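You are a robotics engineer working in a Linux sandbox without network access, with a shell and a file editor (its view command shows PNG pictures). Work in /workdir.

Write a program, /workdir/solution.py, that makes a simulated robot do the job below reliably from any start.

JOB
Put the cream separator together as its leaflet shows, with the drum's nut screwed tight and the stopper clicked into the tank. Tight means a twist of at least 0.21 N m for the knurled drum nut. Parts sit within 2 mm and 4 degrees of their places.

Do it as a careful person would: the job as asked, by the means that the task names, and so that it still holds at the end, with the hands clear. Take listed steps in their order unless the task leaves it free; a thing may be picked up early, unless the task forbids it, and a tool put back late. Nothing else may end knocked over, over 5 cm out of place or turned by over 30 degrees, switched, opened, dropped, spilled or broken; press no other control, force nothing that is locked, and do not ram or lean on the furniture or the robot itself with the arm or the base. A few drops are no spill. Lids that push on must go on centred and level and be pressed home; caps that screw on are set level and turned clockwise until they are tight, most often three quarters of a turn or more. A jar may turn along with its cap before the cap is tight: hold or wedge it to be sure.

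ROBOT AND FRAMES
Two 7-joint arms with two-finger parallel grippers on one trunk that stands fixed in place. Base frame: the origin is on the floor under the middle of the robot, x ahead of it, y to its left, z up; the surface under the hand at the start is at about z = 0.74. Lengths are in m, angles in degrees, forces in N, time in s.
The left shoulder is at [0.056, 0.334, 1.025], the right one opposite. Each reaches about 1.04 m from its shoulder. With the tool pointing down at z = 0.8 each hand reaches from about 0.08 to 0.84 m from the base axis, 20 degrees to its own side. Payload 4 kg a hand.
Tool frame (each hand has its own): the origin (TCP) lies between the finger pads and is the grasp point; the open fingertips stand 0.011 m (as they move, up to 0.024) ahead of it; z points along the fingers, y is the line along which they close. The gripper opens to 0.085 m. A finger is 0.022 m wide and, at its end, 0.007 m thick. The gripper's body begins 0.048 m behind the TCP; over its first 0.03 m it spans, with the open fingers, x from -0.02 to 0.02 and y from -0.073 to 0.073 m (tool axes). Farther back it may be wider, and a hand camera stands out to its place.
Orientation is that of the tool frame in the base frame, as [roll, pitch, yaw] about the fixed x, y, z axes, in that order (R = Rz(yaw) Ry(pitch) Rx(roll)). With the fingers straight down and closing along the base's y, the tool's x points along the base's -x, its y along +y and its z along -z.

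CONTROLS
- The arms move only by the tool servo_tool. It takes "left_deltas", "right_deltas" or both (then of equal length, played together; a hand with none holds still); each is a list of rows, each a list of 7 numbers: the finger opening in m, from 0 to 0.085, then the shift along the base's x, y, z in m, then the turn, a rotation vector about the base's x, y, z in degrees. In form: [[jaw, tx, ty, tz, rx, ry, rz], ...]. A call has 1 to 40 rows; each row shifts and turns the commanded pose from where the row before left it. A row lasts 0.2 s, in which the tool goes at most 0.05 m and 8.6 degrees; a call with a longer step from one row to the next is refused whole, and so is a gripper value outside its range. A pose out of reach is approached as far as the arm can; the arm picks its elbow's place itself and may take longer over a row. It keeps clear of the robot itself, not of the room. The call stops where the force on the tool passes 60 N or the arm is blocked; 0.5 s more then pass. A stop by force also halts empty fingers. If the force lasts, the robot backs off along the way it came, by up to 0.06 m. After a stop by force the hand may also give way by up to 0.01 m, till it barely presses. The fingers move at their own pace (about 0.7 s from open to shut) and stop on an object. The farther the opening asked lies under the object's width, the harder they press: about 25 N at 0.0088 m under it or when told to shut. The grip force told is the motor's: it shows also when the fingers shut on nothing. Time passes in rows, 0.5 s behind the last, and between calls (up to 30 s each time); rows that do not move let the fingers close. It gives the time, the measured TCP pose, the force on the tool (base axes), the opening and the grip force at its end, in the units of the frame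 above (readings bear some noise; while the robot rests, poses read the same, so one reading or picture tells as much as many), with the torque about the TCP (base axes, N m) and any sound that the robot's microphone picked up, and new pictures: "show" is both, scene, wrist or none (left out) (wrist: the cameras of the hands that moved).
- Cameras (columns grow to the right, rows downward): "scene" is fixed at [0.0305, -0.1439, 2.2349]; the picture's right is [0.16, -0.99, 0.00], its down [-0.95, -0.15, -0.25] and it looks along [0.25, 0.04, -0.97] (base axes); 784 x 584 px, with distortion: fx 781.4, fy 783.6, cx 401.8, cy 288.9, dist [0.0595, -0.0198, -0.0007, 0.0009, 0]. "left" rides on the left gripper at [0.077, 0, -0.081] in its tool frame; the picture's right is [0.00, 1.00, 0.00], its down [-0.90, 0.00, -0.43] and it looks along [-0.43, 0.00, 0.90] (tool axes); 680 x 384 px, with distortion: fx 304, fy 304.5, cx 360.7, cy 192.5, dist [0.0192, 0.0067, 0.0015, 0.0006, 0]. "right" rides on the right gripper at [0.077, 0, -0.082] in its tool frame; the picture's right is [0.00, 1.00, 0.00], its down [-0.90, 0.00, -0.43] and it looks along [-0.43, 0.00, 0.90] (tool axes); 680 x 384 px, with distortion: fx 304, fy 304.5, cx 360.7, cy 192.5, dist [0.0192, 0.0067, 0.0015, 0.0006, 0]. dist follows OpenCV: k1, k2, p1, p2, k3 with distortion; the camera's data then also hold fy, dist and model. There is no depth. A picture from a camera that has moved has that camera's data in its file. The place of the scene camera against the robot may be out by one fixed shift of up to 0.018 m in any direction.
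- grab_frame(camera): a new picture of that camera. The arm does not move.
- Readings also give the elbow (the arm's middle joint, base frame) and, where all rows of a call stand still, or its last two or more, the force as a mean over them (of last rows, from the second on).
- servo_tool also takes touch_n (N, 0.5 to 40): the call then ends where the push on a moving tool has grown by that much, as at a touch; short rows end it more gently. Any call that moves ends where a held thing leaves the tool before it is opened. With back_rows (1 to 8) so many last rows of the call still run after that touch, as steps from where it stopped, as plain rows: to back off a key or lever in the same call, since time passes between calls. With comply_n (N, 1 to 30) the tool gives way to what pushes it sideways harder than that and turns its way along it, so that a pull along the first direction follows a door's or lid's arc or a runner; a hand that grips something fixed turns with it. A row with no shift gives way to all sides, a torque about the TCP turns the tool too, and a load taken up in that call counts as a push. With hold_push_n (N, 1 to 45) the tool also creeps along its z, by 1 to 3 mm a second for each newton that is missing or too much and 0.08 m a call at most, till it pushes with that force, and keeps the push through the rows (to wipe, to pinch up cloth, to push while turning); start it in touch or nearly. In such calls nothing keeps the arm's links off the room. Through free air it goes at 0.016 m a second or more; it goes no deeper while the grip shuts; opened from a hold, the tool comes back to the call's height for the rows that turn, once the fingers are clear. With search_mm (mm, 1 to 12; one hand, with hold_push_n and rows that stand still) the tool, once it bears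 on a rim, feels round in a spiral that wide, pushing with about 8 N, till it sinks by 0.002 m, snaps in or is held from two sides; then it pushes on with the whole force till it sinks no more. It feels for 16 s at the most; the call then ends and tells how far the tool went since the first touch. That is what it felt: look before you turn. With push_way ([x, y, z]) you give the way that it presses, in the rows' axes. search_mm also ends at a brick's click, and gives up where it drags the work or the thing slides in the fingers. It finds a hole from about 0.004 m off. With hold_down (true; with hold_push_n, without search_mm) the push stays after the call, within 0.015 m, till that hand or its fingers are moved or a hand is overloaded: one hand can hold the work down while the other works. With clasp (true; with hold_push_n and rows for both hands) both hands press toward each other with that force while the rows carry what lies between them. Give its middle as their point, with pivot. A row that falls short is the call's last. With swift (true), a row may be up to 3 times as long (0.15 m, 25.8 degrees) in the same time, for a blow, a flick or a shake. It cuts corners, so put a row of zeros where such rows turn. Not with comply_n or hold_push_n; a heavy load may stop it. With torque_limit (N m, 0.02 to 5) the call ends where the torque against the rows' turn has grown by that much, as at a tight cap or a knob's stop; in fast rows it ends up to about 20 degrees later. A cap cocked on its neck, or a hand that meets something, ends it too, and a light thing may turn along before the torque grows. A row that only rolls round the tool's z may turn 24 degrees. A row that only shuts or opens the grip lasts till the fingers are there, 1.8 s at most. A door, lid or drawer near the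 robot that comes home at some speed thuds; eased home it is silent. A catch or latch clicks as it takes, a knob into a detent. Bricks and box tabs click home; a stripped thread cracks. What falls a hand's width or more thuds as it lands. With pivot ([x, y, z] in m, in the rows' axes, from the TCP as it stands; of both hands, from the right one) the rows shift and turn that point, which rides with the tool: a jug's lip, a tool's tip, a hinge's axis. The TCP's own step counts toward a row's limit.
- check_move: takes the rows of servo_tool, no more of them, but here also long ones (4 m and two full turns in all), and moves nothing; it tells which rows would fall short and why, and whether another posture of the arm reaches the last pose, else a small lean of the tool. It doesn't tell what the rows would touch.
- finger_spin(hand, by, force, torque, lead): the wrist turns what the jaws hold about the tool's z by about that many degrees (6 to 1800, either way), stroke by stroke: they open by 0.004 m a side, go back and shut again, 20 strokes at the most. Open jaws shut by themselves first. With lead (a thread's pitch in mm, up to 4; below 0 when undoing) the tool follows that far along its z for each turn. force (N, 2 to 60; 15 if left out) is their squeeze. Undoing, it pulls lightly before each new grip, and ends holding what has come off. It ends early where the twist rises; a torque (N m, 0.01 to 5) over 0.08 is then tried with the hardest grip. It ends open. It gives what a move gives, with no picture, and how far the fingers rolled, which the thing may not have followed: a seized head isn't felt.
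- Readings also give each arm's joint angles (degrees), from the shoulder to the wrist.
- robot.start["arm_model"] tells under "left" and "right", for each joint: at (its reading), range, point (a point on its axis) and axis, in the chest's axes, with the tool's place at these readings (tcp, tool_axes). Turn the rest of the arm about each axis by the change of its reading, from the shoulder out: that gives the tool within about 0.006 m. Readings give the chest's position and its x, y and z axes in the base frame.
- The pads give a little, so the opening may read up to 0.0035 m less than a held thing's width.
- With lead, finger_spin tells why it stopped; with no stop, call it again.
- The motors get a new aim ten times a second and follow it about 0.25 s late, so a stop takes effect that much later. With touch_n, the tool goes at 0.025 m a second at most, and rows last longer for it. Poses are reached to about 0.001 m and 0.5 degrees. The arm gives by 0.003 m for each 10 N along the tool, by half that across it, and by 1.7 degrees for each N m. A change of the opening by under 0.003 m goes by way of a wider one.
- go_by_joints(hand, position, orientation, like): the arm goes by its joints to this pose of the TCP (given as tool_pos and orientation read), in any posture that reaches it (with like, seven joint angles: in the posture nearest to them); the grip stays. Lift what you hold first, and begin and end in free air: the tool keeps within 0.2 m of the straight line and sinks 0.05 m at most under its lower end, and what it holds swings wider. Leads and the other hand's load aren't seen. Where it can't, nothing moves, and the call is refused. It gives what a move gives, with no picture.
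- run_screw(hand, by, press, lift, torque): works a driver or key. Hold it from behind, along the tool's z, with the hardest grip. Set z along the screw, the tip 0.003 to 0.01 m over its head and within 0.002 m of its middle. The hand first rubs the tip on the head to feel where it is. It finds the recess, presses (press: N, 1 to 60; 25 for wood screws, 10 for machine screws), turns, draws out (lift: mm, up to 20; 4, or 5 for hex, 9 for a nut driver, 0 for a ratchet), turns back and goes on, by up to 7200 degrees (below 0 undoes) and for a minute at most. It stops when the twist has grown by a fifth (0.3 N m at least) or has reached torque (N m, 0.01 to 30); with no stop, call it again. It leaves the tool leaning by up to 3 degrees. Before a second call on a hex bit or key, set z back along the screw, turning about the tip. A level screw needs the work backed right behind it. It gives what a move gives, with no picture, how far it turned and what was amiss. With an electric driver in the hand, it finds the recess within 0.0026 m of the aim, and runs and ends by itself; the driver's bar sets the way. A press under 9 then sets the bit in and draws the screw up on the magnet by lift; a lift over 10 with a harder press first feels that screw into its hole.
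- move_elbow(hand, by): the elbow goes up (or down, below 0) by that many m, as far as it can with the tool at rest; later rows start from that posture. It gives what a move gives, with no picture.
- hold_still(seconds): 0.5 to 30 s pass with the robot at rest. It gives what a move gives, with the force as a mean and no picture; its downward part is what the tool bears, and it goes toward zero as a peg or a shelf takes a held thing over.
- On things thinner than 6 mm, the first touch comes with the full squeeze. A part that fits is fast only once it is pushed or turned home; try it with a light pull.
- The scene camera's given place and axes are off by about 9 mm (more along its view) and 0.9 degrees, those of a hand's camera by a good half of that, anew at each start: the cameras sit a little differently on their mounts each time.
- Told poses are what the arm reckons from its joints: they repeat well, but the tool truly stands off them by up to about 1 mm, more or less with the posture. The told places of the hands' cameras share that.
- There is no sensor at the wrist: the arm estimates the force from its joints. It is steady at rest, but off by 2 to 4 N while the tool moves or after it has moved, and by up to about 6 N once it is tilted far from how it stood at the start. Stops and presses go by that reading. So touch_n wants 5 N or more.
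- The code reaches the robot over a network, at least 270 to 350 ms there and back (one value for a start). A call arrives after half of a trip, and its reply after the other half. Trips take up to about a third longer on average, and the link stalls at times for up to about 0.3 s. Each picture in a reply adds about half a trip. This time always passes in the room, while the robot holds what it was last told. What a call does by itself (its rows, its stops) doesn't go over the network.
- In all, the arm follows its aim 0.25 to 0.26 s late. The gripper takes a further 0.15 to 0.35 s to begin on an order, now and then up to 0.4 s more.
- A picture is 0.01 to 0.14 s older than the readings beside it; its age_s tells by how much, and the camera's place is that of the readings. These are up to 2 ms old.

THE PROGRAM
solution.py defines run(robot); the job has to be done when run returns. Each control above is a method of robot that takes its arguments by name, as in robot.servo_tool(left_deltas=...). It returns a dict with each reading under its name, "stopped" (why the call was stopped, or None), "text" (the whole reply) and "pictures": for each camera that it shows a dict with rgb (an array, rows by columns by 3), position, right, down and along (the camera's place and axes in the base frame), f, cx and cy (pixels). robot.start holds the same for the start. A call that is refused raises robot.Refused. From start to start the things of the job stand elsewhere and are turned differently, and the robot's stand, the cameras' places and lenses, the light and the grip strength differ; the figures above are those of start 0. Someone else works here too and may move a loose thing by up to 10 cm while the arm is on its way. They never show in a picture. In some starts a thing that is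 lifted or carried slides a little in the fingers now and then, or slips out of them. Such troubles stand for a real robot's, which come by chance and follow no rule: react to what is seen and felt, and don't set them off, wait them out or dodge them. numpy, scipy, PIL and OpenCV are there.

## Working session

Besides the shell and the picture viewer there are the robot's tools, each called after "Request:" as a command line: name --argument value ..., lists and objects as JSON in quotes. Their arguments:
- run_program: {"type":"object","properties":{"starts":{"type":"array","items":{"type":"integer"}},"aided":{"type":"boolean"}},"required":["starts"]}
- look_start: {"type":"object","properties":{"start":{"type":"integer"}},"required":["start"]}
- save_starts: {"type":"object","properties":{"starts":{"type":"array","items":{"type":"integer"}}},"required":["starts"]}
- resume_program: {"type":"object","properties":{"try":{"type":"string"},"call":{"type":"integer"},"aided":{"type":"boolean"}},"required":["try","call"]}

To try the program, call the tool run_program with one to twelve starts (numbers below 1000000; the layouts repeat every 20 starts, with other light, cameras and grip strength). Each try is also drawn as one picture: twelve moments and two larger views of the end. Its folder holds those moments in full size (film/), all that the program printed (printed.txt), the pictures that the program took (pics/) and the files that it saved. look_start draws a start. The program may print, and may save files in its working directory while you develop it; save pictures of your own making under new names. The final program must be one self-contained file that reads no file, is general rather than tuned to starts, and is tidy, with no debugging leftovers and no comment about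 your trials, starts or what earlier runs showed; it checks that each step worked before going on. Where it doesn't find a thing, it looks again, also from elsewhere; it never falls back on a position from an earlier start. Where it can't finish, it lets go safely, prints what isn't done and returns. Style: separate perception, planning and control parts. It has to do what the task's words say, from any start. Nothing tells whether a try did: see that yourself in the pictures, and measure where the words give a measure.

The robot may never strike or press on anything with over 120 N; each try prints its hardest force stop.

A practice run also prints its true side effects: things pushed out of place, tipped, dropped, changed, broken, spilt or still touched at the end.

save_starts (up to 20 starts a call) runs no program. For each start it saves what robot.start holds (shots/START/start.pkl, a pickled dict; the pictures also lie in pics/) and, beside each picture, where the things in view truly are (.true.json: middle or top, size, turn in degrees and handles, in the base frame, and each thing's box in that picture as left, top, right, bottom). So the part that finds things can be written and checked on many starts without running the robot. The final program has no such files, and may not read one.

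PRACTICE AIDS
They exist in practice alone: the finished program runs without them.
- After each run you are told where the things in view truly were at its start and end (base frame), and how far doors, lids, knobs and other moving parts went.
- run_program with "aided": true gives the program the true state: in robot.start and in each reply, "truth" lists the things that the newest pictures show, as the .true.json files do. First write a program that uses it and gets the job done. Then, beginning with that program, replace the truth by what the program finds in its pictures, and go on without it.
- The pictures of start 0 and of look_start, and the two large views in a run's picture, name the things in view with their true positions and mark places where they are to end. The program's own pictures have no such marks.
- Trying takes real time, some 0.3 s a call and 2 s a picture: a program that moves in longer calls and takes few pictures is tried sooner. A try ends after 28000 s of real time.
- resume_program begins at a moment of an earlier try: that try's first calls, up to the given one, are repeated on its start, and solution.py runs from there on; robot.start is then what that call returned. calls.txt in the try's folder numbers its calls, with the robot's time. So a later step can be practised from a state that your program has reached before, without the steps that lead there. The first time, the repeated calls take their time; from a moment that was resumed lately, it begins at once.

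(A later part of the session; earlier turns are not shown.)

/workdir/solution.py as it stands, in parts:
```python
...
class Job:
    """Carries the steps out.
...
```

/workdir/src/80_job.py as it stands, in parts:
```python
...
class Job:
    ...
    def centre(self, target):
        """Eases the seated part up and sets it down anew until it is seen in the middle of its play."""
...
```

Request:
run_program --starts '[120,123,124,125,127,129,156,157]' --aided true

```text
start 120: the program crashed; ended at 359 s after 130 calls; force stops 0; side effects: none; picture: runs/026_start120/film.png
truly, at the start (base frame, m): drum base middle [0.546, 0.146, 0.793], turned 11.0 degrees; red sealing ring middle [0.504, 0.342, 0.761], turned -90.0 degrees; cone disc middle [0.314, 0.337, 0.771], turned -90.0 degrees; cone disc middle [0.314, 0.242, 0.771], turned -90.0 degrees; cone disc middle [0.314, 0.147, 0.771], turned -90.0 degrees; cone disc middle [0.404, 0.337, 0.771], turned -90.0 degrees; cone disc middle [0.404, 0.242, 0.771], turned -90.0 degrees; white parting disc middle [0.404, 0.147, 0.781], turned -90.0 degrees; drum hood middle [0.504, 0.242, 0.777], turned -90.0 degrees; blue skim milk spout middle [0.317, -0.256, 0.761], turned -88.0 degrees; yellow cream spout middle [0.484, -0.242, 0.762], turned -88.0 degrees; white float chamber middle [0.431, -0.442, 0.761], turned 99.0 degrees; red float middle [0.289, -0.055, 0.754], turned 82.0 degrees; milk tank middle [0.715, -0.404, 0.79], turned -92.0 degrees; knurled drum nut middle [0.595, 0.028, 0.746], turned 179.0 degrees; tank stopper middle [0.712, -0.15, 0.798], turned -111.0 degrees
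truly, at the end (base frame, m): drum base middle [0.546, 0.146, 0.793], turned 11.0 degrees; red sealing ring middle [0.504, 0.342, 0.761], turned -90.0 degrees; cone disc middle [0.314, 0.337, 0.771], turned -90.0 degrees; cone disc middle [0.314, 0.242, 0.771], turned -90.0 degrees; cone disc middle [0.314, 0.147, 0.771], turned -90.0 degrees; cone disc middle [0.404, 0.337, 0.771], turned -90.0 degrees; cone disc middle [0.404, 0.242, 0.771], turned -90.0 degrees; white parting disc middle [0.404, 0.147, 0.781], turned -90.0 degrees; drum hood middle [0.504, 0.242, 0.777], turned -90.0 degrees; blue skim milk spout middle [0.459, -0.015, 0.849], turned 135.0 degrees; yellow cream spout middle [0.46, -0.065, 0.885], turned -135.0 degrees; red float middle [0.485, -0.041, 0.926], turned 81.0 degrees; milk tank middle [0.485, -0.041, 0.987], turned -48.0 degrees; knurled drum nut middle [0.595, 0.028, 0.746], turned 179.0 degrees; tank stopper middle [0.485, -0.041, 1.007], turned -97.0 degrees; drying board middle [0.414, 0.242, 0.76], turned -90.0 degrees
Traceback (most recent call last):
  File "solution.py", line 2193, in run
    _run2(robot); raise RuntimeError('experiment only')
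                  ^^^^^^^^^^^^^^^^^^^^^^^^^^^^^^^^^^^^^
RuntimeError: experiment only

start 123: the program crashed; ended at 389 s after 147 calls; force stops 0; side effects: none; picture: runs/026_start123/film.png
truly, at the start (base frame, m): drum base middle [0.628, 0.166, 0.793], turned -133.0 degrees; red sealing ring middle [0.631, 0.405, 0.761], turned -91.0 degrees; cone disc middle [0.441, 0.405, 0.771], turned -91.0 degrees; cone disc middle [0.438, 0.31, 0.771], turned -91.0 degrees; cone disc middle [0.436, 0.215, 0.771], turned -91.0 degrees; cone disc middle [0.531, 0.403, 0.771], turned -91.0 degrees; cone disc middle [0.528, 0.308, 0.771], turned -91.0 degrees; white parting disc middle [0.526, 0.213, 0.781], turned -91.0 degrees; drum hood middle [0.628, 0.305, 0.777], turned -91.0 degrees; blue skim milk spout middle [0.473, -0.186, 0.761], turned -95.0 degrees; yellow cream spout middle [0.635, -0.184, 0.762], turned -83.0 degrees; white float chamber middle [0.455, -0.409, 0.761], turned 149.0 degrees; red float middle [0.431, 0.018, 0.754], turned -5.0 degrees; milk tank middle [0.839, -0.189, 0.79], turned 15.0 degrees; knurled drum nut middle [0.464, -0.05, 0.746], turned 169.0 degrees; tank stopper middle [0.721, -0.354, 0.798], turned -35.0 degrees
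truly, at the end (base frame, m): drum base middle [0.628, 0.166, 0.793], turned -133.0 degrees; red sealing ring middle [0.631, 0.405, 0.761], turned -91.0 degrees; cone disc middle [0.441, 0.405, 0.771], turned -91.0 degrees; cone disc middle [0.438, 0.31, 0.771], turned -91.0 degrees; cone disc middle [0.436, 0.215, 0.771], turned -91.0 degrees; cone disc middle [0.531, 0.403, 0.771], turned -91.0 degrees; cone disc middle [0.528, 0.308, 0.771], turned -91.0 degrees; white parting disc middle [0.526, 0.213, 0.781], turned -91.0 degrees; drum hood middle [0.628, 0.305, 0.777], turned -91.0 degrees; blue skim milk spout middle [0.609, 0.034, 0.849], turned 136.0 degrees; yellow cream spout middle [0.609, -0.015, 0.885], turned -134.0 degrees; white float chamber middle [0.634, 0.01, 0.922], turned -150.0 degrees; milk tank middle [0.633, 0.01, 0.987], turned 29.0 degrees; knurled drum nut middle [0.464, -0.05, 0.746], turned 169.0 degrees; tank stopper middle [0.633, 0.01, 1.007], turned 10.0 degrees; drying board middle [0.538, 0.307, 0.76], turned -91.0 degrees
Traceback (most recent call last):
  File "solution.py", line 2193, in run
    _run2(robot); raise RuntimeError('experiment only')
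                  ^^^^^^^^^^^^^^^^^^^^^^^^^^^^^^^^^^^^^
RuntimeError: experiment only

start 124: the program crashed; ended at 424 s after 156 calls; force stops 0; side effects: none; picture: runs/026_start124/film.png
truly, at the start (base frame, m): drum base middle [0.483, 0.11, 0.793], turned -71.0 degrees; red sealing ring middle [0.501, 0.353, 0.761], turned -91.0 degrees; cone disc middle [0.311, 0.353, 0.771], turned -91.0 degrees; cone disc middle [0.308, 0.258, 0.771], turned -91.0 degrees; cone disc middle [0.306, 0.163, 0.771], turned -91.0 degrees; cone disc middle [0.401, 0.35, 0.771], turned -91.0 degrees; cone disc middle [0.398, 0.255, 0.771], turned -91.0 degrees; white parting disc middle [0.396, 0.16, 0.781], turned -91.0 degrees; drum hood middle [0.499, 0.231, 0.777], turned -92.0 degrees; blue skim milk spout middle [0.399, -0.218, 0.761], turned -2.0 degrees; yellow cream spout middle [0.754, -0.136, 0.762], turned -5.0 degrees; white float chamber middle [0.326, -0.449, 0.761], turned -91.0 degrees; red float middle [0.356, -0.08, 0.754], turned -114.0 degrees; milk tank middle [0.519, -0.445, 0.79], turned 80.0 degrees; knurled drum nut middle [0.31, 0.012, 0.746], turned -47.0 degrees; tank stopper middle [0.555, -0.172, 0.798], turned -98.0 degrees
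truly, at the end (base frame, m): drum base middle [0.483, 0.11, 0.793], turned -71.0 degrees; red sealing ring middle [0.501, 0.353, 0.761], turned -91.0 degrees; cone disc middle [0.311, 0.353, 0.771], turned -91.0 degrees; cone disc middle [0.308, 0.258, 0.771], turned -91.0 degrees; cone disc middle [0.306, 0.163, 0.771], turned -91.0 degrees; cone disc middle [0.401, 0.35, 0.771], turned -91.0 degrees; cone disc middle [0.398, 0.255, 0.771], turned -91.0 degrees; white parting disc middle [0.396, 0.16, 0.781], turned -91.0 degrees; drum hood middle [0.499, 0.231, 0.777], turned -92.0 degrees; blue skim milk spout middle [0.459, -0.015, 0.849], turned 135.0 degrees; yellow cream spout middle [0.458, -0.065, 0.885], turned -136.0 degrees; white float chamber middle [0.483, -0.039, 0.922], turned -17.0 degrees; red float middle [0.483, -0.039, 0.926], turned -113.0 degrees; milk tank middle [0.483, -0.04, 0.987], turned 139.0 degrees; knurled drum nut middle [0.31, 0.012, 0.746], turned -47.0 degrees; tank stopper middle [0.483, -0.04, 1.007], turned -68.0 degrees
Traceback (most recent call last):
  File "solution.py", line 2193, in run
    _run2(robot); raise RuntimeError('experiment only')
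                  ^^^^^^^^^^^^^^^^^^^^^^^^^^^^^^^^^^^^^
RuntimeError: experiment only

start 125: the program crashed; ended at 382 s after 143 calls; force stops 0; side effects: none; picture: runs/026_start125/film.png
truly, at the start (base frame, m): drum base middle [0.448, 0.062, 0.784], turned -120.0 degrees; red sealing ring middle [0.592, 0.41, 0.761], turned -92.0 degrees; cone disc middle [0.402, 0.412, 0.771], turned -92.0 degrees; cone disc middle [0.399, 0.317, 0.771], turned -92.0 degrees; cone disc middle [0.396, 0.222, 0.771], turned -92.0 degrees; cone disc middle [0.492, 0.409, 0.771], turned -92.0 degrees; cone disc middle [0.489, 0.314, 0.771], turned -92.0 degrees; white parting disc middle [0.486, 0.219, 0.781], turned -92.0 degrees; drum hood middle [0.631, 0.24, 0.777], turned -93.0 degrees; blue skim milk spout middle [0.403, -0.206, 0.761], turned -112.0 degrees; yellow cream spout middle [0.579, -0.245, 0.762], turned -93.0 degrees; white float chamber middle [0.43, -0.4, 0.761], turned -93.0 degrees; red float middle [0.734, -0.152, 0.754], turned -156.0 degrees; milk tank middle [0.743, -0.368, 0.79], turned -88.0 degrees; knurled drum nut middle [0.36, 0.012, 0.746], turned 149.0 degrees; tank stopper middle [0.437, -0.052, 0.798], turned -113.0 degrees
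truly, at the end (base frame, m): drum base middle [0.448, 0.062, 0.784], turned -120.0 degrees; red sealing ring middle [0.592, 0.41, 0.761], turned -92.0 degrees; cone disc middle [0.402, 0.412, 0.771], turned -92.0 degrees; cone disc middle [0.399, 0.317, 0.771], turned -92.0 degrees; cone disc middle [0.396, 0.222, 0.771], turned -92.0 degrees; cone disc middle [0.492, 0.409, 0.771], turned -92.0 degrees; cone disc middle [0.489, 0.314, 0.771], turned -92.0 degrees; white parting disc middle [0.486, 0.219, 0.781], turned -92.0 degrees; drum hood middle [0.631, 0.24, 0.777], turned -93.0 degrees; blue skim milk spout middle [0.559, 0.035, 0.849], turned 135.0 degrees; yellow cream spout middle [0.558, -0.015, 0.885], turned -135.0 degrees; white float chamber middle [0.584, 0.01, 0.922], turned -19.0 degrees; milk tank middle [0.585, 0.01, 0.987], turned -44.0 degrees; knurled drum nut middle [0.36, 0.012, 0.746], turned 149.0 degrees; tank stopper middle [0.585, 0.01, 1.007], turned -113.0 degrees; drying board middle [0.499, 0.313, 0.76], turned -92.0 degrees
Traceback (most recent call last):
  File "solution.py", line 2193, in run
    _run2(robot); raise RuntimeError('experiment only')
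                  ^^^^^^^^^^^^^^^^^^^^^^^^^^^^^^^^^^^^^
RuntimeError: experiment only

start 127: the program crashed; ended at 410 s after 142 calls; force stops 0; side effects: none; picture: runs/026_start127/film.png
truly, at the start (base frame, m): drum base middle [0.63, 0.095, 0.793], turned 6.0 degrees; red sealing ring middle [0.595, 0.34, 0.761], turned -90.0 degrees; cone disc middle [0.405, 0.335, 0.771], turned -90.0 degrees; cone disc middle [0.405, 0.24, 0.771], turned -90.0 degrees; cone disc middle [0.405, 0.145, 0.771], turned -90.0 degrees; cone disc middle [0.495, 0.335, 0.771], turned -90.0 degrees; cone disc middle [0.495, 0.24, 0.771], turned -90.0 degrees; white parting disc middle [0.495, 0.145, 0.781], turned -90.0 degrees; drum hood middle [0.624, 0.226, 0.777], turned -138.0 degrees; blue skim milk spout middle [0.442, -0.2, 0.761], turned -81.0 degrees; yellow cream spout middle [0.762, -0.23, 0.762], turned -2.0 degrees; white float chamber middle [0.478, -0.441, 0.761], turned 93.0 degrees; red float middle [0.406, -0.003, 0.754], turned -104.0 degrees; milk tank middle [0.697, -0.414, 0.79], turned -88.0 degrees; knurled drum nut middle [0.717, -0.088, 0.746], turned 113.0 degrees; tank stopper middle [0.579, -0.263, 0.798], turned -98.0 degrees
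truly, at the end (base frame, m): drum base middle [0.63, 0.095, 0.793], turned 6.0 degrees; red sealing ring middle [0.595, 0.34, 0.761], turned -90.0 degrees; cone disc middle [0.405, 0.335, 0.771], turned -90.0 degrees; cone disc middle [0.405, 0.24, 0.771], turned -90.0 degrees; cone disc middle [0.405, 0.145, 0.771], turned -90.0 degrees; cone disc middle [0.495, 0.335, 0.771], turned -90.0 degrees; cone disc middle [0.495, 0.24, 0.771], turned -90.0 degrees; white parting disc middle [0.495, 0.145, 0.781], turned -90.0 degrees; drum hood middle [0.624, 0.226, 0.777], turned -138.0 degrees; blue skim milk spout middle [0.558, -0.015, 0.849], turned 135.0 degrees; yellow cream spout middle [0.559, -0.065, 0.885], turned -135.0 degrees; milk tank middle [0.584, -0.04, 0.987], turned -45.0 degrees; knurled drum nut middle [0.717, -0.088, 0.746], turned 113.0 degrees; tank stopper middle [0.584, -0.04, 1.007], turned -66.0 degrees; drying board middle [0.505, 0.24, 0.76], turned -90.0 degrees; sprouter lid middle [0.444, 0.57, 0.756], turned -90.0 degrees
Traceback (most recent call last):
  File "solution.py", line 2193, in run
    _run2(robot); raise RuntimeError('experiment only')
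                  ^^^^^^^^^^^^^^^^^^^^^^^^^^^^^^^^^^^^^
RuntimeError: experiment only

start 129: the program crashed; ended at 471 s after 158 calls; force stops 0; side effects: none; picture: runs/026_start129/film.png
truly, at the start (base frame, m): drum base middle [0.649, 0.166, 0.793], turned -133.0 degrees; red sealing ring middle [0.628, 0.409, 0.761], turned -90.0 degrees; cone disc middle [0.438, 0.403, 0.771], turned -90.0 degrees; cone disc middle [0.438, 0.308, 0.771], turned -90.0 degrees; cone disc middle [0.439, 0.213, 0.771], turned -90.0 degrees; cone disc middle [0.528, 0.403, 0.771], turned -90.0 degrees; cone disc middle [0.528, 0.308, 0.771], turned -90.0 degrees; white parting disc middle [0.529, 0.213, 0.781], turned -90.0 degrees; drum hood middle [0.628, 0.309, 0.777], turned -90.0 degrees; blue skim milk spout middle [0.472, -0.138, 0.761], turned -70.0 degrees; yellow cream spout middle [0.847, -0.122, 0.762], turned 53.0 degrees; white float chamber middle [0.456, -0.362, 0.761], turned 114.0 degrees; red float middle [0.449, 0.029, 0.754], turned -31.0 degrees; milk tank middle [0.777, -0.364, 0.79], turned 79.0 degrees; knurled drum nut middle [0.542, 0.11, 0.746], turned -121.0 degrees; tank stopper middle [0.606, -0.434, 0.798], turned -127.0 degrees
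truly, at the end (base frame, m): drum base middle [0.649, 0.166, 0.793], turned -133.0 degrees; red sealing ring middle [0.628, 0.409, 0.761], turned -90.0 degrees; cone disc middle [0.438, 0.403, 0.771], turned -90.0 degrees; cone disc middle [0.438, 0.308, 0.771], turned -90.0 degrees; cone disc middle [0.439, 0.213, 0.771], turned -90.0 degrees; cone disc middle [0.528, 0.403, 0.771], turned -90.0 degrees; cone disc middle [0.528, 0.308, 0.771], turned -90.0 degrees; drum hood middle [0.628, 0.309, 0.777], turned -90.0 degrees; blue skim milk spout middle [0.608, 0.035, 0.849], turned 135.0 degrees; yellow cream spout middle [0.608, -0.015, 0.885], turned -135.0 degrees; milk tank middle [0.633, 0.01, 0.987], turned 108.0 degrees; knurled drum nut middle [0.542, 0.11, 0.746], turned -121.0 degrees; tank stopper middle [0.633, 0.01, 1.007], turned -82.0 degrees; drying board middle [0.538, 0.308, 0.76], turned -90.0 degrees; sprouter lid middle [0.494, 0.62, 0.756], turned -90.0 degrees
Traceback (most recent call last):
  File "solution.py", line 2193, in run
    _run2(robot); raise RuntimeError('experiment only')
                  ^^^^^^^^^^^^^^^^^^^^^^^^^^^^^^^^^^^^^
RuntimeError: experiment only

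start 156: the program crashed; ended at 481 s after 175 calls; force stops 0; side effects: none; picture: runs/026_start156/film.png
truly, at the start (base frame, m): drum base middle [0.36, 0.011, 0.784], turned -111.0 degrees; red sealing ring middle [0.556, 0.404, 0.761], turned -83.0 degrees; cone disc middle [0.367, 0.377, 0.771], turned -83.0 degrees; cone disc middle [0.378, 0.283, 0.771], turned -83.0 degrees; cone disc middle [0.39, 0.188, 0.771], turned -83.0 degrees; cone disc middle [0.457, 0.387, 0.771], turned -83.0 degrees; cone disc middle [0.468, 0.293, 0.771], turned -83.0 degrees; white parting disc middle [0.479, 0.199, 0.781], turned -83.0 degrees; drum hood middle [0.567, 0.305, 0.777], turned -83.0 degrees; blue skim milk spout middle [0.383, -0.214, 0.761], turned -91.0 degrees; yellow cream spout middle [0.73, -0.102, 0.762], turned -110.0 degrees; white float chamber middle [0.336, -0.419, 0.761], turned 49.0 degrees; red float middle [0.582, -0.23, 0.754], turned 130.0 degrees; milk tank middle [0.734, -0.348, 0.79], turned 172.0 degrees; knurled drum nut middle [0.588, -0.108, 0.746], turned 114.0 degrees; tank stopper middle [0.599, -0.324, 0.798], turned 5.0 degrees
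truly, at the end (base frame, m): drum base middle [0.36, 0.011, 0.784], turned -111.0 degrees; red sealing ring middle [0.556, 0.404, 0.761], turned -83.0 degrees; cone disc middle [0.367, 0.377, 0.771], turned -83.0 degrees; cone disc middle [0.378, 0.283, 0.771], turned -83.0 degrees; cone disc middle [0.39, 0.188, 0.771], turned -83.0 degrees; cone disc middle [0.457, 0.387, 0.771], turned -83.0 degrees; cone disc middle [0.468, 0.293, 0.771], turned -83.0 degrees; white parting disc middle [0.479, 0.199, 0.781], turned -83.0 degrees; drum hood middle [0.567, 0.305, 0.777], turned -83.0 degrees; blue skim milk spout middle [0.507, 0.035, 0.849], turned 136.0 degrees; yellow cream spout middle [0.509, -0.015, 0.885], turned -134.0 degrees; milk tank middle [0.534, 0.01, 0.987], turned -145.0 degrees; knurled drum nut middle [0.588, -0.108, 0.746], turned 114.0 degrees; tank stopper middle [0.534, 0.01, 1.007], turned 39.0 degrees; drying board middle [0.478, 0.294, 0.76], turned -83.0 degrees; sprouter lid middle [0.394, 0.62, 0.756], turned -90.0 degrees
yellow spout: it isn't seen in its place; trying again
Traceback (most recent call last):
  File "solution.py", line 2193, in run
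    _run2(robot); raise RuntimeError('experiment only')
                  ^^^^^^^^^^^^^^^^^^^^^^^^^^^^^^^^^^^^^
RuntimeError: experiment only

start 157: the program crashed; ended at 465 s after 164 calls; force stops 0; side effects: none; picture: runs/026_start157/film.png
truly, at the start (base frame, m): drum base middle [0.531, 0.12, 0.793], turned -84.0 degrees; red sealing ring middle [0.511, 0.319, 0.761], turned -84.0 degrees; cone disc middle [0.322, 0.294, 0.771], turned -84.0 degrees; cone disc middle [0.332, 0.2, 0.771], turned -84.0 degrees; cone disc middle [0.342, 0.105, 0.771], turned -84.0 degrees; cone disc middle [0.412, 0.304, 0.771], turned -84.0 degrees; cone disc middle [0.421, 0.209, 0.771], turned -84.0 degrees; white parting disc middle [0.431, 0.115, 0.781], turned -84.0 degrees; drum hood middle [0.521, 0.219, 0.777], turned -84.0 degrees; blue skim milk spout middle [0.317, -0.262, 0.761], turned -90.0 degrees; yellow cream spout middle [0.485, -0.313, 0.762], turned -85.0 degrees; white float chamber middle [0.365, -0.498, 0.761], turned -88.0 degrees; red float middle [0.612, -0.155, 0.754], turned -49.0 degrees; milk tank middle [0.661, -0.381, 0.79], turned -109.0 degrees; knurled drum nut middle [0.338, -0.012, 0.746], turned -54.0 degrees; tank stopper middle [0.474, -0.455, 0.798], turned 83.0 degrees
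truly, at the end (base frame, m): drum base middle [0.531, 0.12, 0.793], turned -84.0 degrees; red sealing ring middle [0.511, 0.319, 0.761], turned -84.0 degrees; cone disc middle [0.322, 0.294, 0.771], turned -84.0 degrees; cone disc middle [0.332, 0.2, 0.771], turned -84.0 degrees; cone disc middle [0.342, 0.105, 0.771], turned -84.0 degrees; cone disc middle [0.412, 0.304, 0.771], turned -84.0 degrees; cone disc middle [0.421, 0.209, 0.771], turned -84.0 degrees; white parting disc middle [0.431, 0.115, 0.781], turned -84.0 degrees; drum hood middle [0.521, 0.219, 0.777], turned -84.0 degrees; blue skim milk spout middle [0.458, -0.064, 0.849], turned 135.0 degrees; yellow cream spout middle [0.459, -0.114, 0.885], turned -135.0 degrees; white float chamber middle [0.484, -0.089, 0.922], turned -29.0 degrees; milk tank middle [0.484, -0.089, 0.987], turned -63.0 degrees; knurled drum nut middle [0.338, -0.012, 0.746], turned -54.0 degrees; tank stopper middle [0.484, -0.089, 1.007], turned 143.0 degrees; drying board middle [0.431, 0.21, 0.76], turned -84.0 degrees
blue spout: it isn't seen in its place; trying again
Traceback (most recent call last):
  File "solution.py", line 2193, in run
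    _run2(robot); raise RuntimeError('experiment only')
                  ^^^^^^^^^^^^^^^^^^^^^^^^^^^^^^^^^^^^^
RuntimeError: experiment only
```

```bash
cd /workdir && cp dev/solution_024.py solution.py
for r in runs/026_start*; do echo "#### $r"; grep -E "MEAS|find_set_down|lower" $r/log.txt | sed -n '/milk tank/,$p' | sed -E 's/ (milk tank|stopper) \[[^]]*\] tilt[^ ]* yaw[^ ]*//; s/ttilt/tt/' | cut -c11-165; done | head -150
```

```text
#### runs/026_start120
MEAS held milk tank v56 [-0.1 -0.1  0. ] m0.43 err[-0.4  0.5  0. ] tt0 f [-0.1 -0.5 -4.2] tcp [ 421.7 -102.8 1023.1] w3.7
MEAS open milk tank v57 [-0.1  0.3  0.1] m0.50 err[-0.4  0.9  0.1] tt0 f [-0.2  0.5 -1.8] tcp [ 421.7 -102.7 1023.1] w24.1
find_set_down v58 m0.72 err[0.3 0.8 0.3] tt0 d[0.9 0.2 0.3] ok
lower True from [-0.3 -0.1 27.5] to [ 0.3 -0.4  0.1] q3 10
MEAS clicked milk tank v63 [-0.3 -0.1  0.2] m0.65 err[0.4 0.5 0.2] tt0 f [-1.5  0.2  0.3] tcp [ 484.3  -40.7 1061.3] w19.6
MEAS eased milk tank v64 [-0.2 -0.1  0.3] m0.63 err[0.5 0.5 0.3] tt0 f [-1.6 -0.1 -1.7] tcp [ 484.4  -40.7 1061.4] w19.6
MEAS shift [ 1.3 -0.2] milk tank v65 [ 0.8 -0.1  0.3] m0.63 err[0.5 0.5 0.3] tt0 f [-2.   0.1 -1.9] tcp [ 485.5  -40.7 1061.4] w19.6
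MEAS shift [ 0.3 -0.3] milk tank v66 [ 1.4 -1.   0.4] m0.55 err[0.1 0.6 0.4] tt0 f [-1.7  0.9 -1.9] tcp [ 486.2  -41.8 1061.9] w19.6
MEAS shift [-1.4  1. ] milk tank v67 [-0.4 -0.1  0.3] m0.64 err[0.3 0.5 0.3] tt0 f [-0.4 -0.9 -2.8] tcp [ 484.3  -40.7 1061.5] w19.6
MEAS shift [0.4 0.1] milk tank v68 [-0.4 -0.1  0.3] m0.63 err[0.3 0.5 0.3] tt0 f [-0.6 -0.8 -3.1] tcp [ 484.3  -40.7 1061.5] w19.6
MEAS shift [0.4 0.1] milk tank v69 [ 0.6 -0.3  0.4] m0.54 err[0.3 0.4 0.4] tt0 f [-0.9 -0.8 -2.9] tcp [ 485.3  -40.9 1061.9] w19.6
MEAS open stopper v70 [ 1.1 -0.4 -0.1] m0.59 err[ 0.8  0.2 -1.3] tt0 f [-0.6 -0.7 -0.5] tcp [ 485.5  -40.7 1062.2] w45.1
find_set_down v71 m0.65 err[ 0.8  0.2 -1.3] tt0 d[ 1.3 -0.6 -0. ] ok
MEAS risen milk tank v72 [ 0.8 -0.6  0.2] m0.73 err[ 0.4 -0.   0.2] tt0 f [-1.9  0.3 -0.3] tcp [ 485.1  -40.6 1122. ] w45.1
#### runs/026_start123
MEAS held milk tank v60 [ 0.3 -0.   0.1] m0.58 err[0.5 0.1 0.1] tt0 f [-0.2  1.7 -2.3] tcp [ 550.    30.6 1023.3] w2.0
MEAS open milk tank v61 [-0.1  0.2  0.1] m0.61 err[ 1.1 -0.8  0.1] tt0 f [ 0.1  1.6 -0.3] tcp [ 550.    30.6 1023.3] w24.1
find_set_down v62 m0.75 err[ 1.6 -1.4  0.3] tt0 d[ 0.7 -0.3  0.3] ok
lower True from [ 0.2 -0.8 27.8] to [0.4 0.1 0.1] q3 26
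MEAS clicked milk tank v67 [ 0.4 -0.3  0.3] m0.61 err[ 0.7 -0.3  0.3] tt0 f [0.4 4.  3.1] tcp [ 635.     6.8 1060.7] w19.6
MEAS eased milk tank v68 [ 0.1 -0.8  0.3] m0.60 err[ 0.3 -0.7  0.3] tt0 f [ 0.4  3.2 -0.6] tcp [ 634.9    6.4 1060.7] w19.6
MEAS shift [-0.4  1.9] milk tank v69 [-0.6  1.8  0.4] m0.51 err[ 0.6 -0.1 -0.6] tt1 f [ 0.4  2.5 -1.1] tcp [ 634.1    9.  1061.1] w19.6
MEAS shift [ 0.3 -0.7] milk tank v70 [0.3 1.  0.4] m0.49 err[ 0.6 -0.9 -0.6] tt1 f [-0.7  3.6 -1.6] tcp [ 635.     8.2 1061.1] w19.6
MEAS shift [-0.3 -1. ] milk tank v71 [-0.6 -0.2  0.3] m0.47 err[ 0.6 -1.2 -0.7] tt1 f [-0.7  3.3 -1.1] tcp [ 633.9    6.9 1061.2] w19.6
MEAS shift [0.6 0.2] milk tank v72 [2.  0.2 0.1] m0.47 err[ 2.2 -0.7 -0.9] tt1 f [-0.1  3.  -0.7] tcp [ 635.4    7.2 1061.5] w19.6
MEAS shift [-2.  -0.2] milk tank v73 [-1.5 -0.2  0.2] m0.44 err[ 0.7 -1.1 -0.8] tt1 f [ 0.1  3.7 -0.2] tcp [ 632.7    7.2 1061.4] w19.6
MEAS open stopper v74 [-1.6  0.4  0.1] m0.78 err[ 0.6 -0.6 -1.2] tt0 f [-0.5  3.7  1.8] tcp [ 632.7    7.2 1061.3] w44.9
find_set_down v75 m0.84 err[ 0.7 -1.1 -1.4] tt0 d[-1.2 -0.3 -0.1] ok
MEAS risen milk tank v76 [-1.4 -0.6 -0. ] m0.65 err[ 0.8 -1.6 -0. ] tt0 f [0.9 3.9 0.9] tcp [ 632.7    6.3 1120.9] w44.9
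#### runs/026_start124
MEAS held milk tank v59 [0.2 0.8 0.1] m0.61 err[-0.  -1.2  0.1] tt0 f [-2.5 -0.9 -4.1] tcp [ 394.3  -36.9 1024.1] w3.2
MEAS open milk tank v60 [0.2 0.9 0.1] m0.66 err[ 0.  -1.1  0.1] tt0 f [-1.8  0.1 -1.9] tcp [ 394.3  -36.9 1024.1] w24.0
find_set_down v61 m0.77 err[-0.4 -1.   0.2] tt0 d[-0.1  0.9  0.2] ok
lower True from [-0.1  0.9 28.1] to [-0.4  0.8  0.9] q3 56
MEAS clicked milk tank v67 [-0.4  1.1  0.3] m0.69 err[-0.6  0.2  0.3] tt0 f [-1.7 -2.4  0.9] tcp [ 482.5  -40.  1061.6] w19.6
MEAS eased milk tank v68 [-0.6  1.1  0.5] m0.67 err[-0.8  0.2  0.5] tt0 f [-1.4 -2.6 -0.7] tcp [ 482.7  -40.3 1061.9] w19.6
MEAS shift [-0.  -2.2] milk tank v69 [-1.2 -0.2  0.5] m0.59 err[-0.4 -0.2 -0.5] tt0 f [-2.5 -1.1 -1.8] tcp [ 482.1  -41.8 1062.1] w19.6
MEAS shift [ 0.6 -0.8] milk tank v70 [-0.3 -1.   0.3] m0.48 err[-0.5 -0.  -0.7] tt0 f [-2.6 -0.9 -1.9] tcp [ 482.7  -42.6 1062.3] w19.6
MEAS shift [0.3 1. ] milk tank v71 [ 0.3 -0.2  0.5] m0.66 err[-0.9 -0.2  0.5] tt0 f [-2.1 -1.4 -0.8] tcp [ 483.7  -41.8 1061.9] w19.6
MEAS shift [-0.3  0.2] milk tank v72 [ 0.1 -0.3  0.4] m0.69 err[-1.1 -0.2  0.4] tt0 f [-2.2 -1.4 -0.7] tcp [ 483.6  -41.8 1061.8] w19.6
MEAS shift [-0.1  0.3] milk tank v73 [-1.1  0.2  0.5] m0.62 err[-0.3  0.2  0.5] tt0 f [-2.7 -1.8 -2.9] tcp [ 482.2  -41.3 1062.1] w19.6
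MEAS open stopper v74 [-0.7  0.4  0. ] m0.77 err[-0.9  0.4 -1.2] tt0 f [-2.5 -1.3 -1. ] tcp [ 482.4  -41.4 1062.3] w45.2
find_set_down v75 m0.81 err[-0.6  0.3 -1.3] tt0 d[-0.4  0.1 -0. ] ok
MEAS risen milk tank v76 [-0.5  0.   0.1] m0.75 err[-0.8  0.1  0.1] tt0 f [-1.5 -2.1 -1.1] tcp [ 482.7  -41.9 1122. ] w45.2
#### runs/026_start125
MEAS held milk tank v59 [0.1 0.  0.1] m0.50 err[0.  0.9 0.1] tt0 f [-0.2  0.2 -1.2] tcp [ 496.6  -10.9 1023.8] w3.2
MEAS open milk tank v60 [0.4 0.2 0.2] m0.62 err[-0.7  0.1  0.2] tt0 f [-0.8  0.6 -0.2] tcp [ 497.6  -10.4 1023.6] w24.0
find_set_down v61 m0.73 err[-0.9  0.2  0.3] tt0 d[0.2 0.4 0.3] ok
lower True from [-0.4  0.3 28.3] to [0.1 0.1 0.3] q3 4
MEAS clicked milk tank v66 [-1.1  0.3  0.2] m0.61 err[-1.2  0.2  0.2] tt0 f [0.3 0.8 2.7] tcp [ 581.1   10.7 1060.9] w19.5
MEAS eased milk tank v67 [-1.   0.3  0.3] m0.60 err[-1.1  0.1  0.3] tt0 f [0.  0.6 0.1] tcp [ 581.2   10.7 1061. ] w19.5
MEAS shift [ 0.5 -1.3] milk tank v68 [-0.6 -0.9  0.5] m0.55 err[-1.7  0.   0.5] tt0 f [-0.4  1.7  0.2] tcp [ 581.6    9.8 1061.4] w19.5
MEAS shift [ 0.1 -0.2] milk tank v69 [-0.7 -0.9  0.4] m0.53 err[-1.7  0.   0.4] tt0 f [-0.5  1.6 -0.1] tcp [ 581.6    9.8 1061.4] w19.5
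MEAS shift [0.7 0.9] milk tank v70 [-0.7 -0.9  0.4] m0.54 err[-1.7 -0.   0.4] tt0 f [-0.6  1.6 -0.2] tcp [ 581.6    9.8 1061.4] w19.5
MEAS shift [0.7 0.9] milk tank v71 [0.  0.7 0.4] m0.54 err[-2.   0.6 -0.6] tt0 f [-0.4  1.3 -0.7] tcp [ 582.3   11.4 1061.4] w19.5
MEAS shift [-0.  -0.7] milk tank v72 [0.  0.9 0.4] m0.55 err[-2.   0.7  0.4] tt0 f [-0.3  1.1 -1. ] tcp [ 582.3   11.4 1061.3] w19.5
MEAS open stopper v73 [ 1.1 -0.2 -0. ] m0.65 err[-1.   0.7 -1.3] tt0 f [-0.4  0.   1.9] tcp [ 582.6   10.4 1061.8] w45.2
find_set_down v74 m0.74 err[-1.2  0.8 -1.4] tt0 d[ 0.6 -0.2 -0.2] ok
MEAS risen milk tank v75 [0.4 0.1 0.1] m0.71 err[-1.6  0.9  0.1] tt0 f [-0.2  1.4 -0.2] tcp [ 582.9   10.8 1121.5] w45.2
#### runs/026_start127
MEAS held milk tank v60 [-0.8 -0.2  0.1] m0.70 err[-0.5  0.   0.1] tt0 f [ 0.4  0.5 -2.2] tcp [ 494.5  -37.4 1022.6] w2.0
MEAS open milk tank v61 [0.1 0.1 0.2] m0.70 err[-0.6  0.4  0.2] tt0 f [-0.1  0.5  0. ] tcp [ 495.4  -37.  1022.9] w24.1
find_set_down v62 m0.75 err[-0.4  0.2  0.1] tt0 d[0.5 0.  0.1] ok
lower True from [-0.   0.1 28.3] to [-0.3 -0.   0.3] q3 29
MEAS clicked milk tank v67 [-0.5 -0.2  0.2] m0.69 err[-1.2  0.   0.2] tt0 f [ 2.2 -0.1  0.6] tcp [ 582.   -42.2 1060.6] w19.5
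MEAS eased milk tank v68 [-0.5 -0.2  0.3] m0.71 err[-0.2 -0.   0.3] tt0 f [ 2.  -0.5 -2.1] tcp [ 582.1  -42.2 1060.8] w19.5
MEAS shift [-0.7  0. ] milk tank v69 [-1.4 -0.3  0.4] m0.69 err[-1.1  0.9  0.4] tt0 f [ 1.5 -0.1 -2.8] tcp [ 581.3  -42.4 1060.8] w19.5
MEAS shift [0.2 0.1] milk tank v70 [-1.4 -0.3  0.5] m0.70 err[-1.1  0.9  0.5] tt0 f [ 1.1  0.3 -2.4] tcp [ 581.3  -42.4 1060.9] w19.5
MEAS shift [1.4 0.3] milk tank v71 [ 0.6 -0.6  0.4] m0.70 err[-1.1  0.6  0.4] tt0 f [ 0.5  0.3 -2.1] tcp [ 583.2  -42.7 1060.9] w19.5
MEAS shift [-0.6  0.6] milk tank v72 [-0.   0.5  0.5] m0.70 err[-0.7  0.7  0.5] tt0 f [ 0.4  0.  -2.8] tcp [ 582.8  -41.7 1060.9] w19.5
MEAS shift [ 0.  -0.5] milk tank v73 [0.1 0.5 0.5] m0.69 err[-0.6  0.7  0.5] tt0 f [ 0.9  0.1 -3. ] tcp [ 582.9  -41.7 1060.9] w19.5
MEAS open stopper v74 [0.3 0.8 0.1] m0.81 err[-0.4  1.  -1.1] tt0 f [ 0.4 -0.2 -0.1] tcp [ 582.3  -42.1 1061.4] w44.9
find_set_down v75 m0.85 err[-0.4  0.5 -1.3] tt0 d[ 0.3  0.2 -0. ] ok
MEAS risen milk tank v76 [ 0.3 -0.   0.1] m0.70 err[-0.4  0.2  0.1] tt0 f [ 1.9  0.3 -0.1] tcp [ 582.7  -42.1 1121.5] w44.9
#### runs/026_start129
MEAS held milk tank v72 [-0.7 -0.3  0. ] m0.47 err[ 0.1 -0.7  0. ] tt0 f [-1.3 -1.3 -2.4] tcp [ 569.   -51.3 1023.2] w2.0
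MEAS open milk tank v73 [-0.4 -0.   0.1] m0.55 err[ 0.5 -0.4  0.1] tt0 f [-1.4 -1.4 -1.4] tcp [ 569.6  -50.8 1023.4] w23.9
find_set_down v74 m0.74 err[ 0.5 -0.1  0.3] tt0 d[-0.2  0.4  0.3] ok
lower True from [ 0.5  0.6 28. ] to [-0.1 -0.2  0.1] q3 20
MEAS clicked milk tank v79 [-1.2  0.4  0.4] m0.56 err[-0.3  0.   0.4] tt0 f [ 1.1 -0.3  1. ] tcp [ 630.6   10.5 1060.1] w19.6
MEAS eased milk tank v80 None None f [-0.5 -1.1 -3.2] tcp [ 630.5   10.9 1061.7] w19.6
MEAS open stopper v81 [-0.1  0.3  0.2] m0.68 err[ 0.7 -0.1 -1.1] tt0 f [-0.1 -1.7  0.3] tcp [ 630.6   10.9 1060.8] w44.8
find_set_down v82 m0.72 err[ 0.4 -0.3 -1.3] tt0 d[-0.6 -0.  -0.1] ok
MEAS risen milk tank v83 [-0.5  0.1  0.2] m0.64 err[ 0.3 -0.3  0.2] tt0 f [-0.4 -2.2 -1.1] tcp [ 630.5   11.4 1121.2] w44.8
#### runs/026_start156
MEAS held milk tank v79 [0.6 0.7 0.1] m0.54 err[-0.1 -1.1  0.1] tt0 f [-2.7 -1.6 -3.3] tcp [ 487.5  -65.3 1023.5] w2.4
MEAS open milk tank v80 [0.6 0.2 0.2] m0.60 err[-0.2 -0.6  0.2] tt0 f [-2.5 -1.  -1.1] tcp [ 487.5  -65.3 1023.5] w24.1
find_set_down v81 m0.70 err[-0.6 -0.4  0.4] tt0 d[0.3 0.4 0.4] ok
lower True from [ 0.2  0.5 28.1] to [0.5 0.1 0.4] q3 4
MEAS clicked milk tank v86 [-0.1  0.1  0.5] m0.60 err[-0.9 -0.6  0.5] tt0 f [-2.3  0.8  0.2] tcp [ 532.7    9.9 1061. ] w19.6
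MEAS eased milk tank v87 [-1.   0.4  0.5] m0.61 err[-0.7 -1.4  0.5] tt0 f [-2.2  0.2 -2.2] tcp [ 531.8   10.1 1060.9] w19.6
MEAS shift [ 2. -1.] milk tank v88 [ 1.6 -0.9  0.4] m0.59 err[-0.2 -0.7  0.4] tt0 f [-2.2  0.4 -2.9] tcp [ 534.5    9.  1061.1] w19.6
MEAS shift [-0.6  0.2] milk tank v89 [ 0.4 -0.9  0.4] m0.50 err[-1.3 -1.7  0.4] tt0 f [-2.   0.  -3.6] tcp [ 533.3    9.  1061.3] w19.6
MEAS shift [-0.4  0.9] milk tank v90 [ 0.3 -1.  -0.1] m0.47 err[-0.5 -2.8 -1.1] tt0 f [-2.3  0.3 -3.6] tcp [ 532.6   10.2 1061.5] w19.6
MEAS shift [-0.3  1. ] milk tank v91 [0.1 1.5 0.5] m0.53 err[-0.7 -1.3  0.5] tt0 f [-2.2  0.5 -4. ] tcp [ 532.9   11.3 1061.2] w19.6
MEAS shift [-0.1 -1.5] milk tank v92 [0.2 0.  0.5] m0.56 err[-0.5 -0.7  0.5] tt0 f [-1.6  0.9 -4. ] tcp [ 533.     9.8 1061.2] w19.6
MEAS open stopper v93 [0.9 0.  0.1] m0.67 err[ 0.2 -0.7 -1.1] tt0 f [-1.1  0.4 -1.5] tcp [ 533.     9.8 1062. ] w45.1
find_set_down v94 m0.77 err[-0.3 -1.  -1.3] tt0 d[ 0.3 -0.3 -0.1] ok
MEAS risen milk tank v95 [ 0.3 -0.   0.2] m0.70 err[-0.4 -0.8  0.2] tt0 f [-1.6 -0.6 -1.6] tcp [ 532.3    9.7 1121.8] w45.1
#### runs/026_start157
MEAS held milk tank v74 [ 0.5 -0.1  0.1] m0.49 err[ 1.4 -0.3  0.1] tt0 f [ 0.1 -0.1 -1.2] tcp [ 395.3  -91.7 1023.1] w2.1
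MEAS open milk tank v75 [-0.2 -0.   0.2] m0.66 err[ 0.7 -0.1  0.2] tt0 f [-0.4 -0.1  1.2] tcp [ 395.3  -91.7 1023.2] w24.1
find_set_down v76 m0.75 err[ 0.7 -0.2  0.2] tt0 d[ 0.  -0.   0.2] ok
lower True from [-1.  -0.5 28.3] to [-0.4 -0.5  0.1] q3 23
MEAS clicked milk tank v81 [-0.7 -0.5  0.3] m0.64 err[ 0.2 -0.6  0.3] tt0 f [ 0.4 -1.1  1.6] tcp [ 483.3  -90.6 1061. ] w19.6
MEAS eased milk tank v82 [-0.7 -0.7  0.3] m0.62 err[ 0.2 -0.8  0.3] tt0 f [ 0.2 -1.1 -1. ] tcp [ 483.3  -90.7 1061.2] w19.6
MEAS shift [1.5 1.6] milk tank v83 [1.  1.2 0.4] m0.60 err[-0.2 -0.9  0.4] tt0 f [ 0.7 -1.1 -1.7] tcp [ 485.   -88.8 1061.4] w19.6
MEAS shift [-0.1 -0.4] milk tank v84 [1.  1.2 0.4] m0.60 err[-0.1 -0.9  0.4] tt0 f [ 0.7 -1.3 -1.7] tcp [ 485.   -88.8 1061.4] w19.6
MEAS shift [-1.  -1.2] milk tank v85 [ 0.  -0.9  0.4] m0.56 err[-0.1 -1.   0.4] tt0 f [ 0.8 -0.8 -2. ] tcp [ 484.1  -90.8 1061.5] w19.6
MEAS shift [-0.   0.9] milk tank v86 [-0.5 -0.1  0.3] m0.55 err[-0.6 -1.2  0.3] tt0 f [ 1.  -0.9 -1.9] tcp [ 483.6  -90.  1061.6] w19.6
MEAS shift [0.5 0.1] milk tank v87 [-0.5 -0.1  0.3] m0.54 err[-0.6 -1.3  0.3] tt0 f [ 1.1 -1.  -2.3] tcp [ 483.6  -90.  1061.6] w19.6
MEAS open stopper v88 [0.5 0.9 0. ] m0.83 err[ 0.4 -0.2 -1.2] tt0 f [ 0.9 -0.9  0.6] tcp [ 484.1  -89.4 1061.8] w45.1
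find_set_down v89 m0.83 err[ 0.5 -0.5 -1.3] tt0 d[ 0.7  0.5 -0. ] ok
MEAS risen milk tank v90 [0.4 0.4 0.2] m0.72 err[ 0.3 -0.8  0.2] tt0 f [ 0.3 -0.6  0.9] tcp [ 483.7  -90.2 1122.1] w45.1
```

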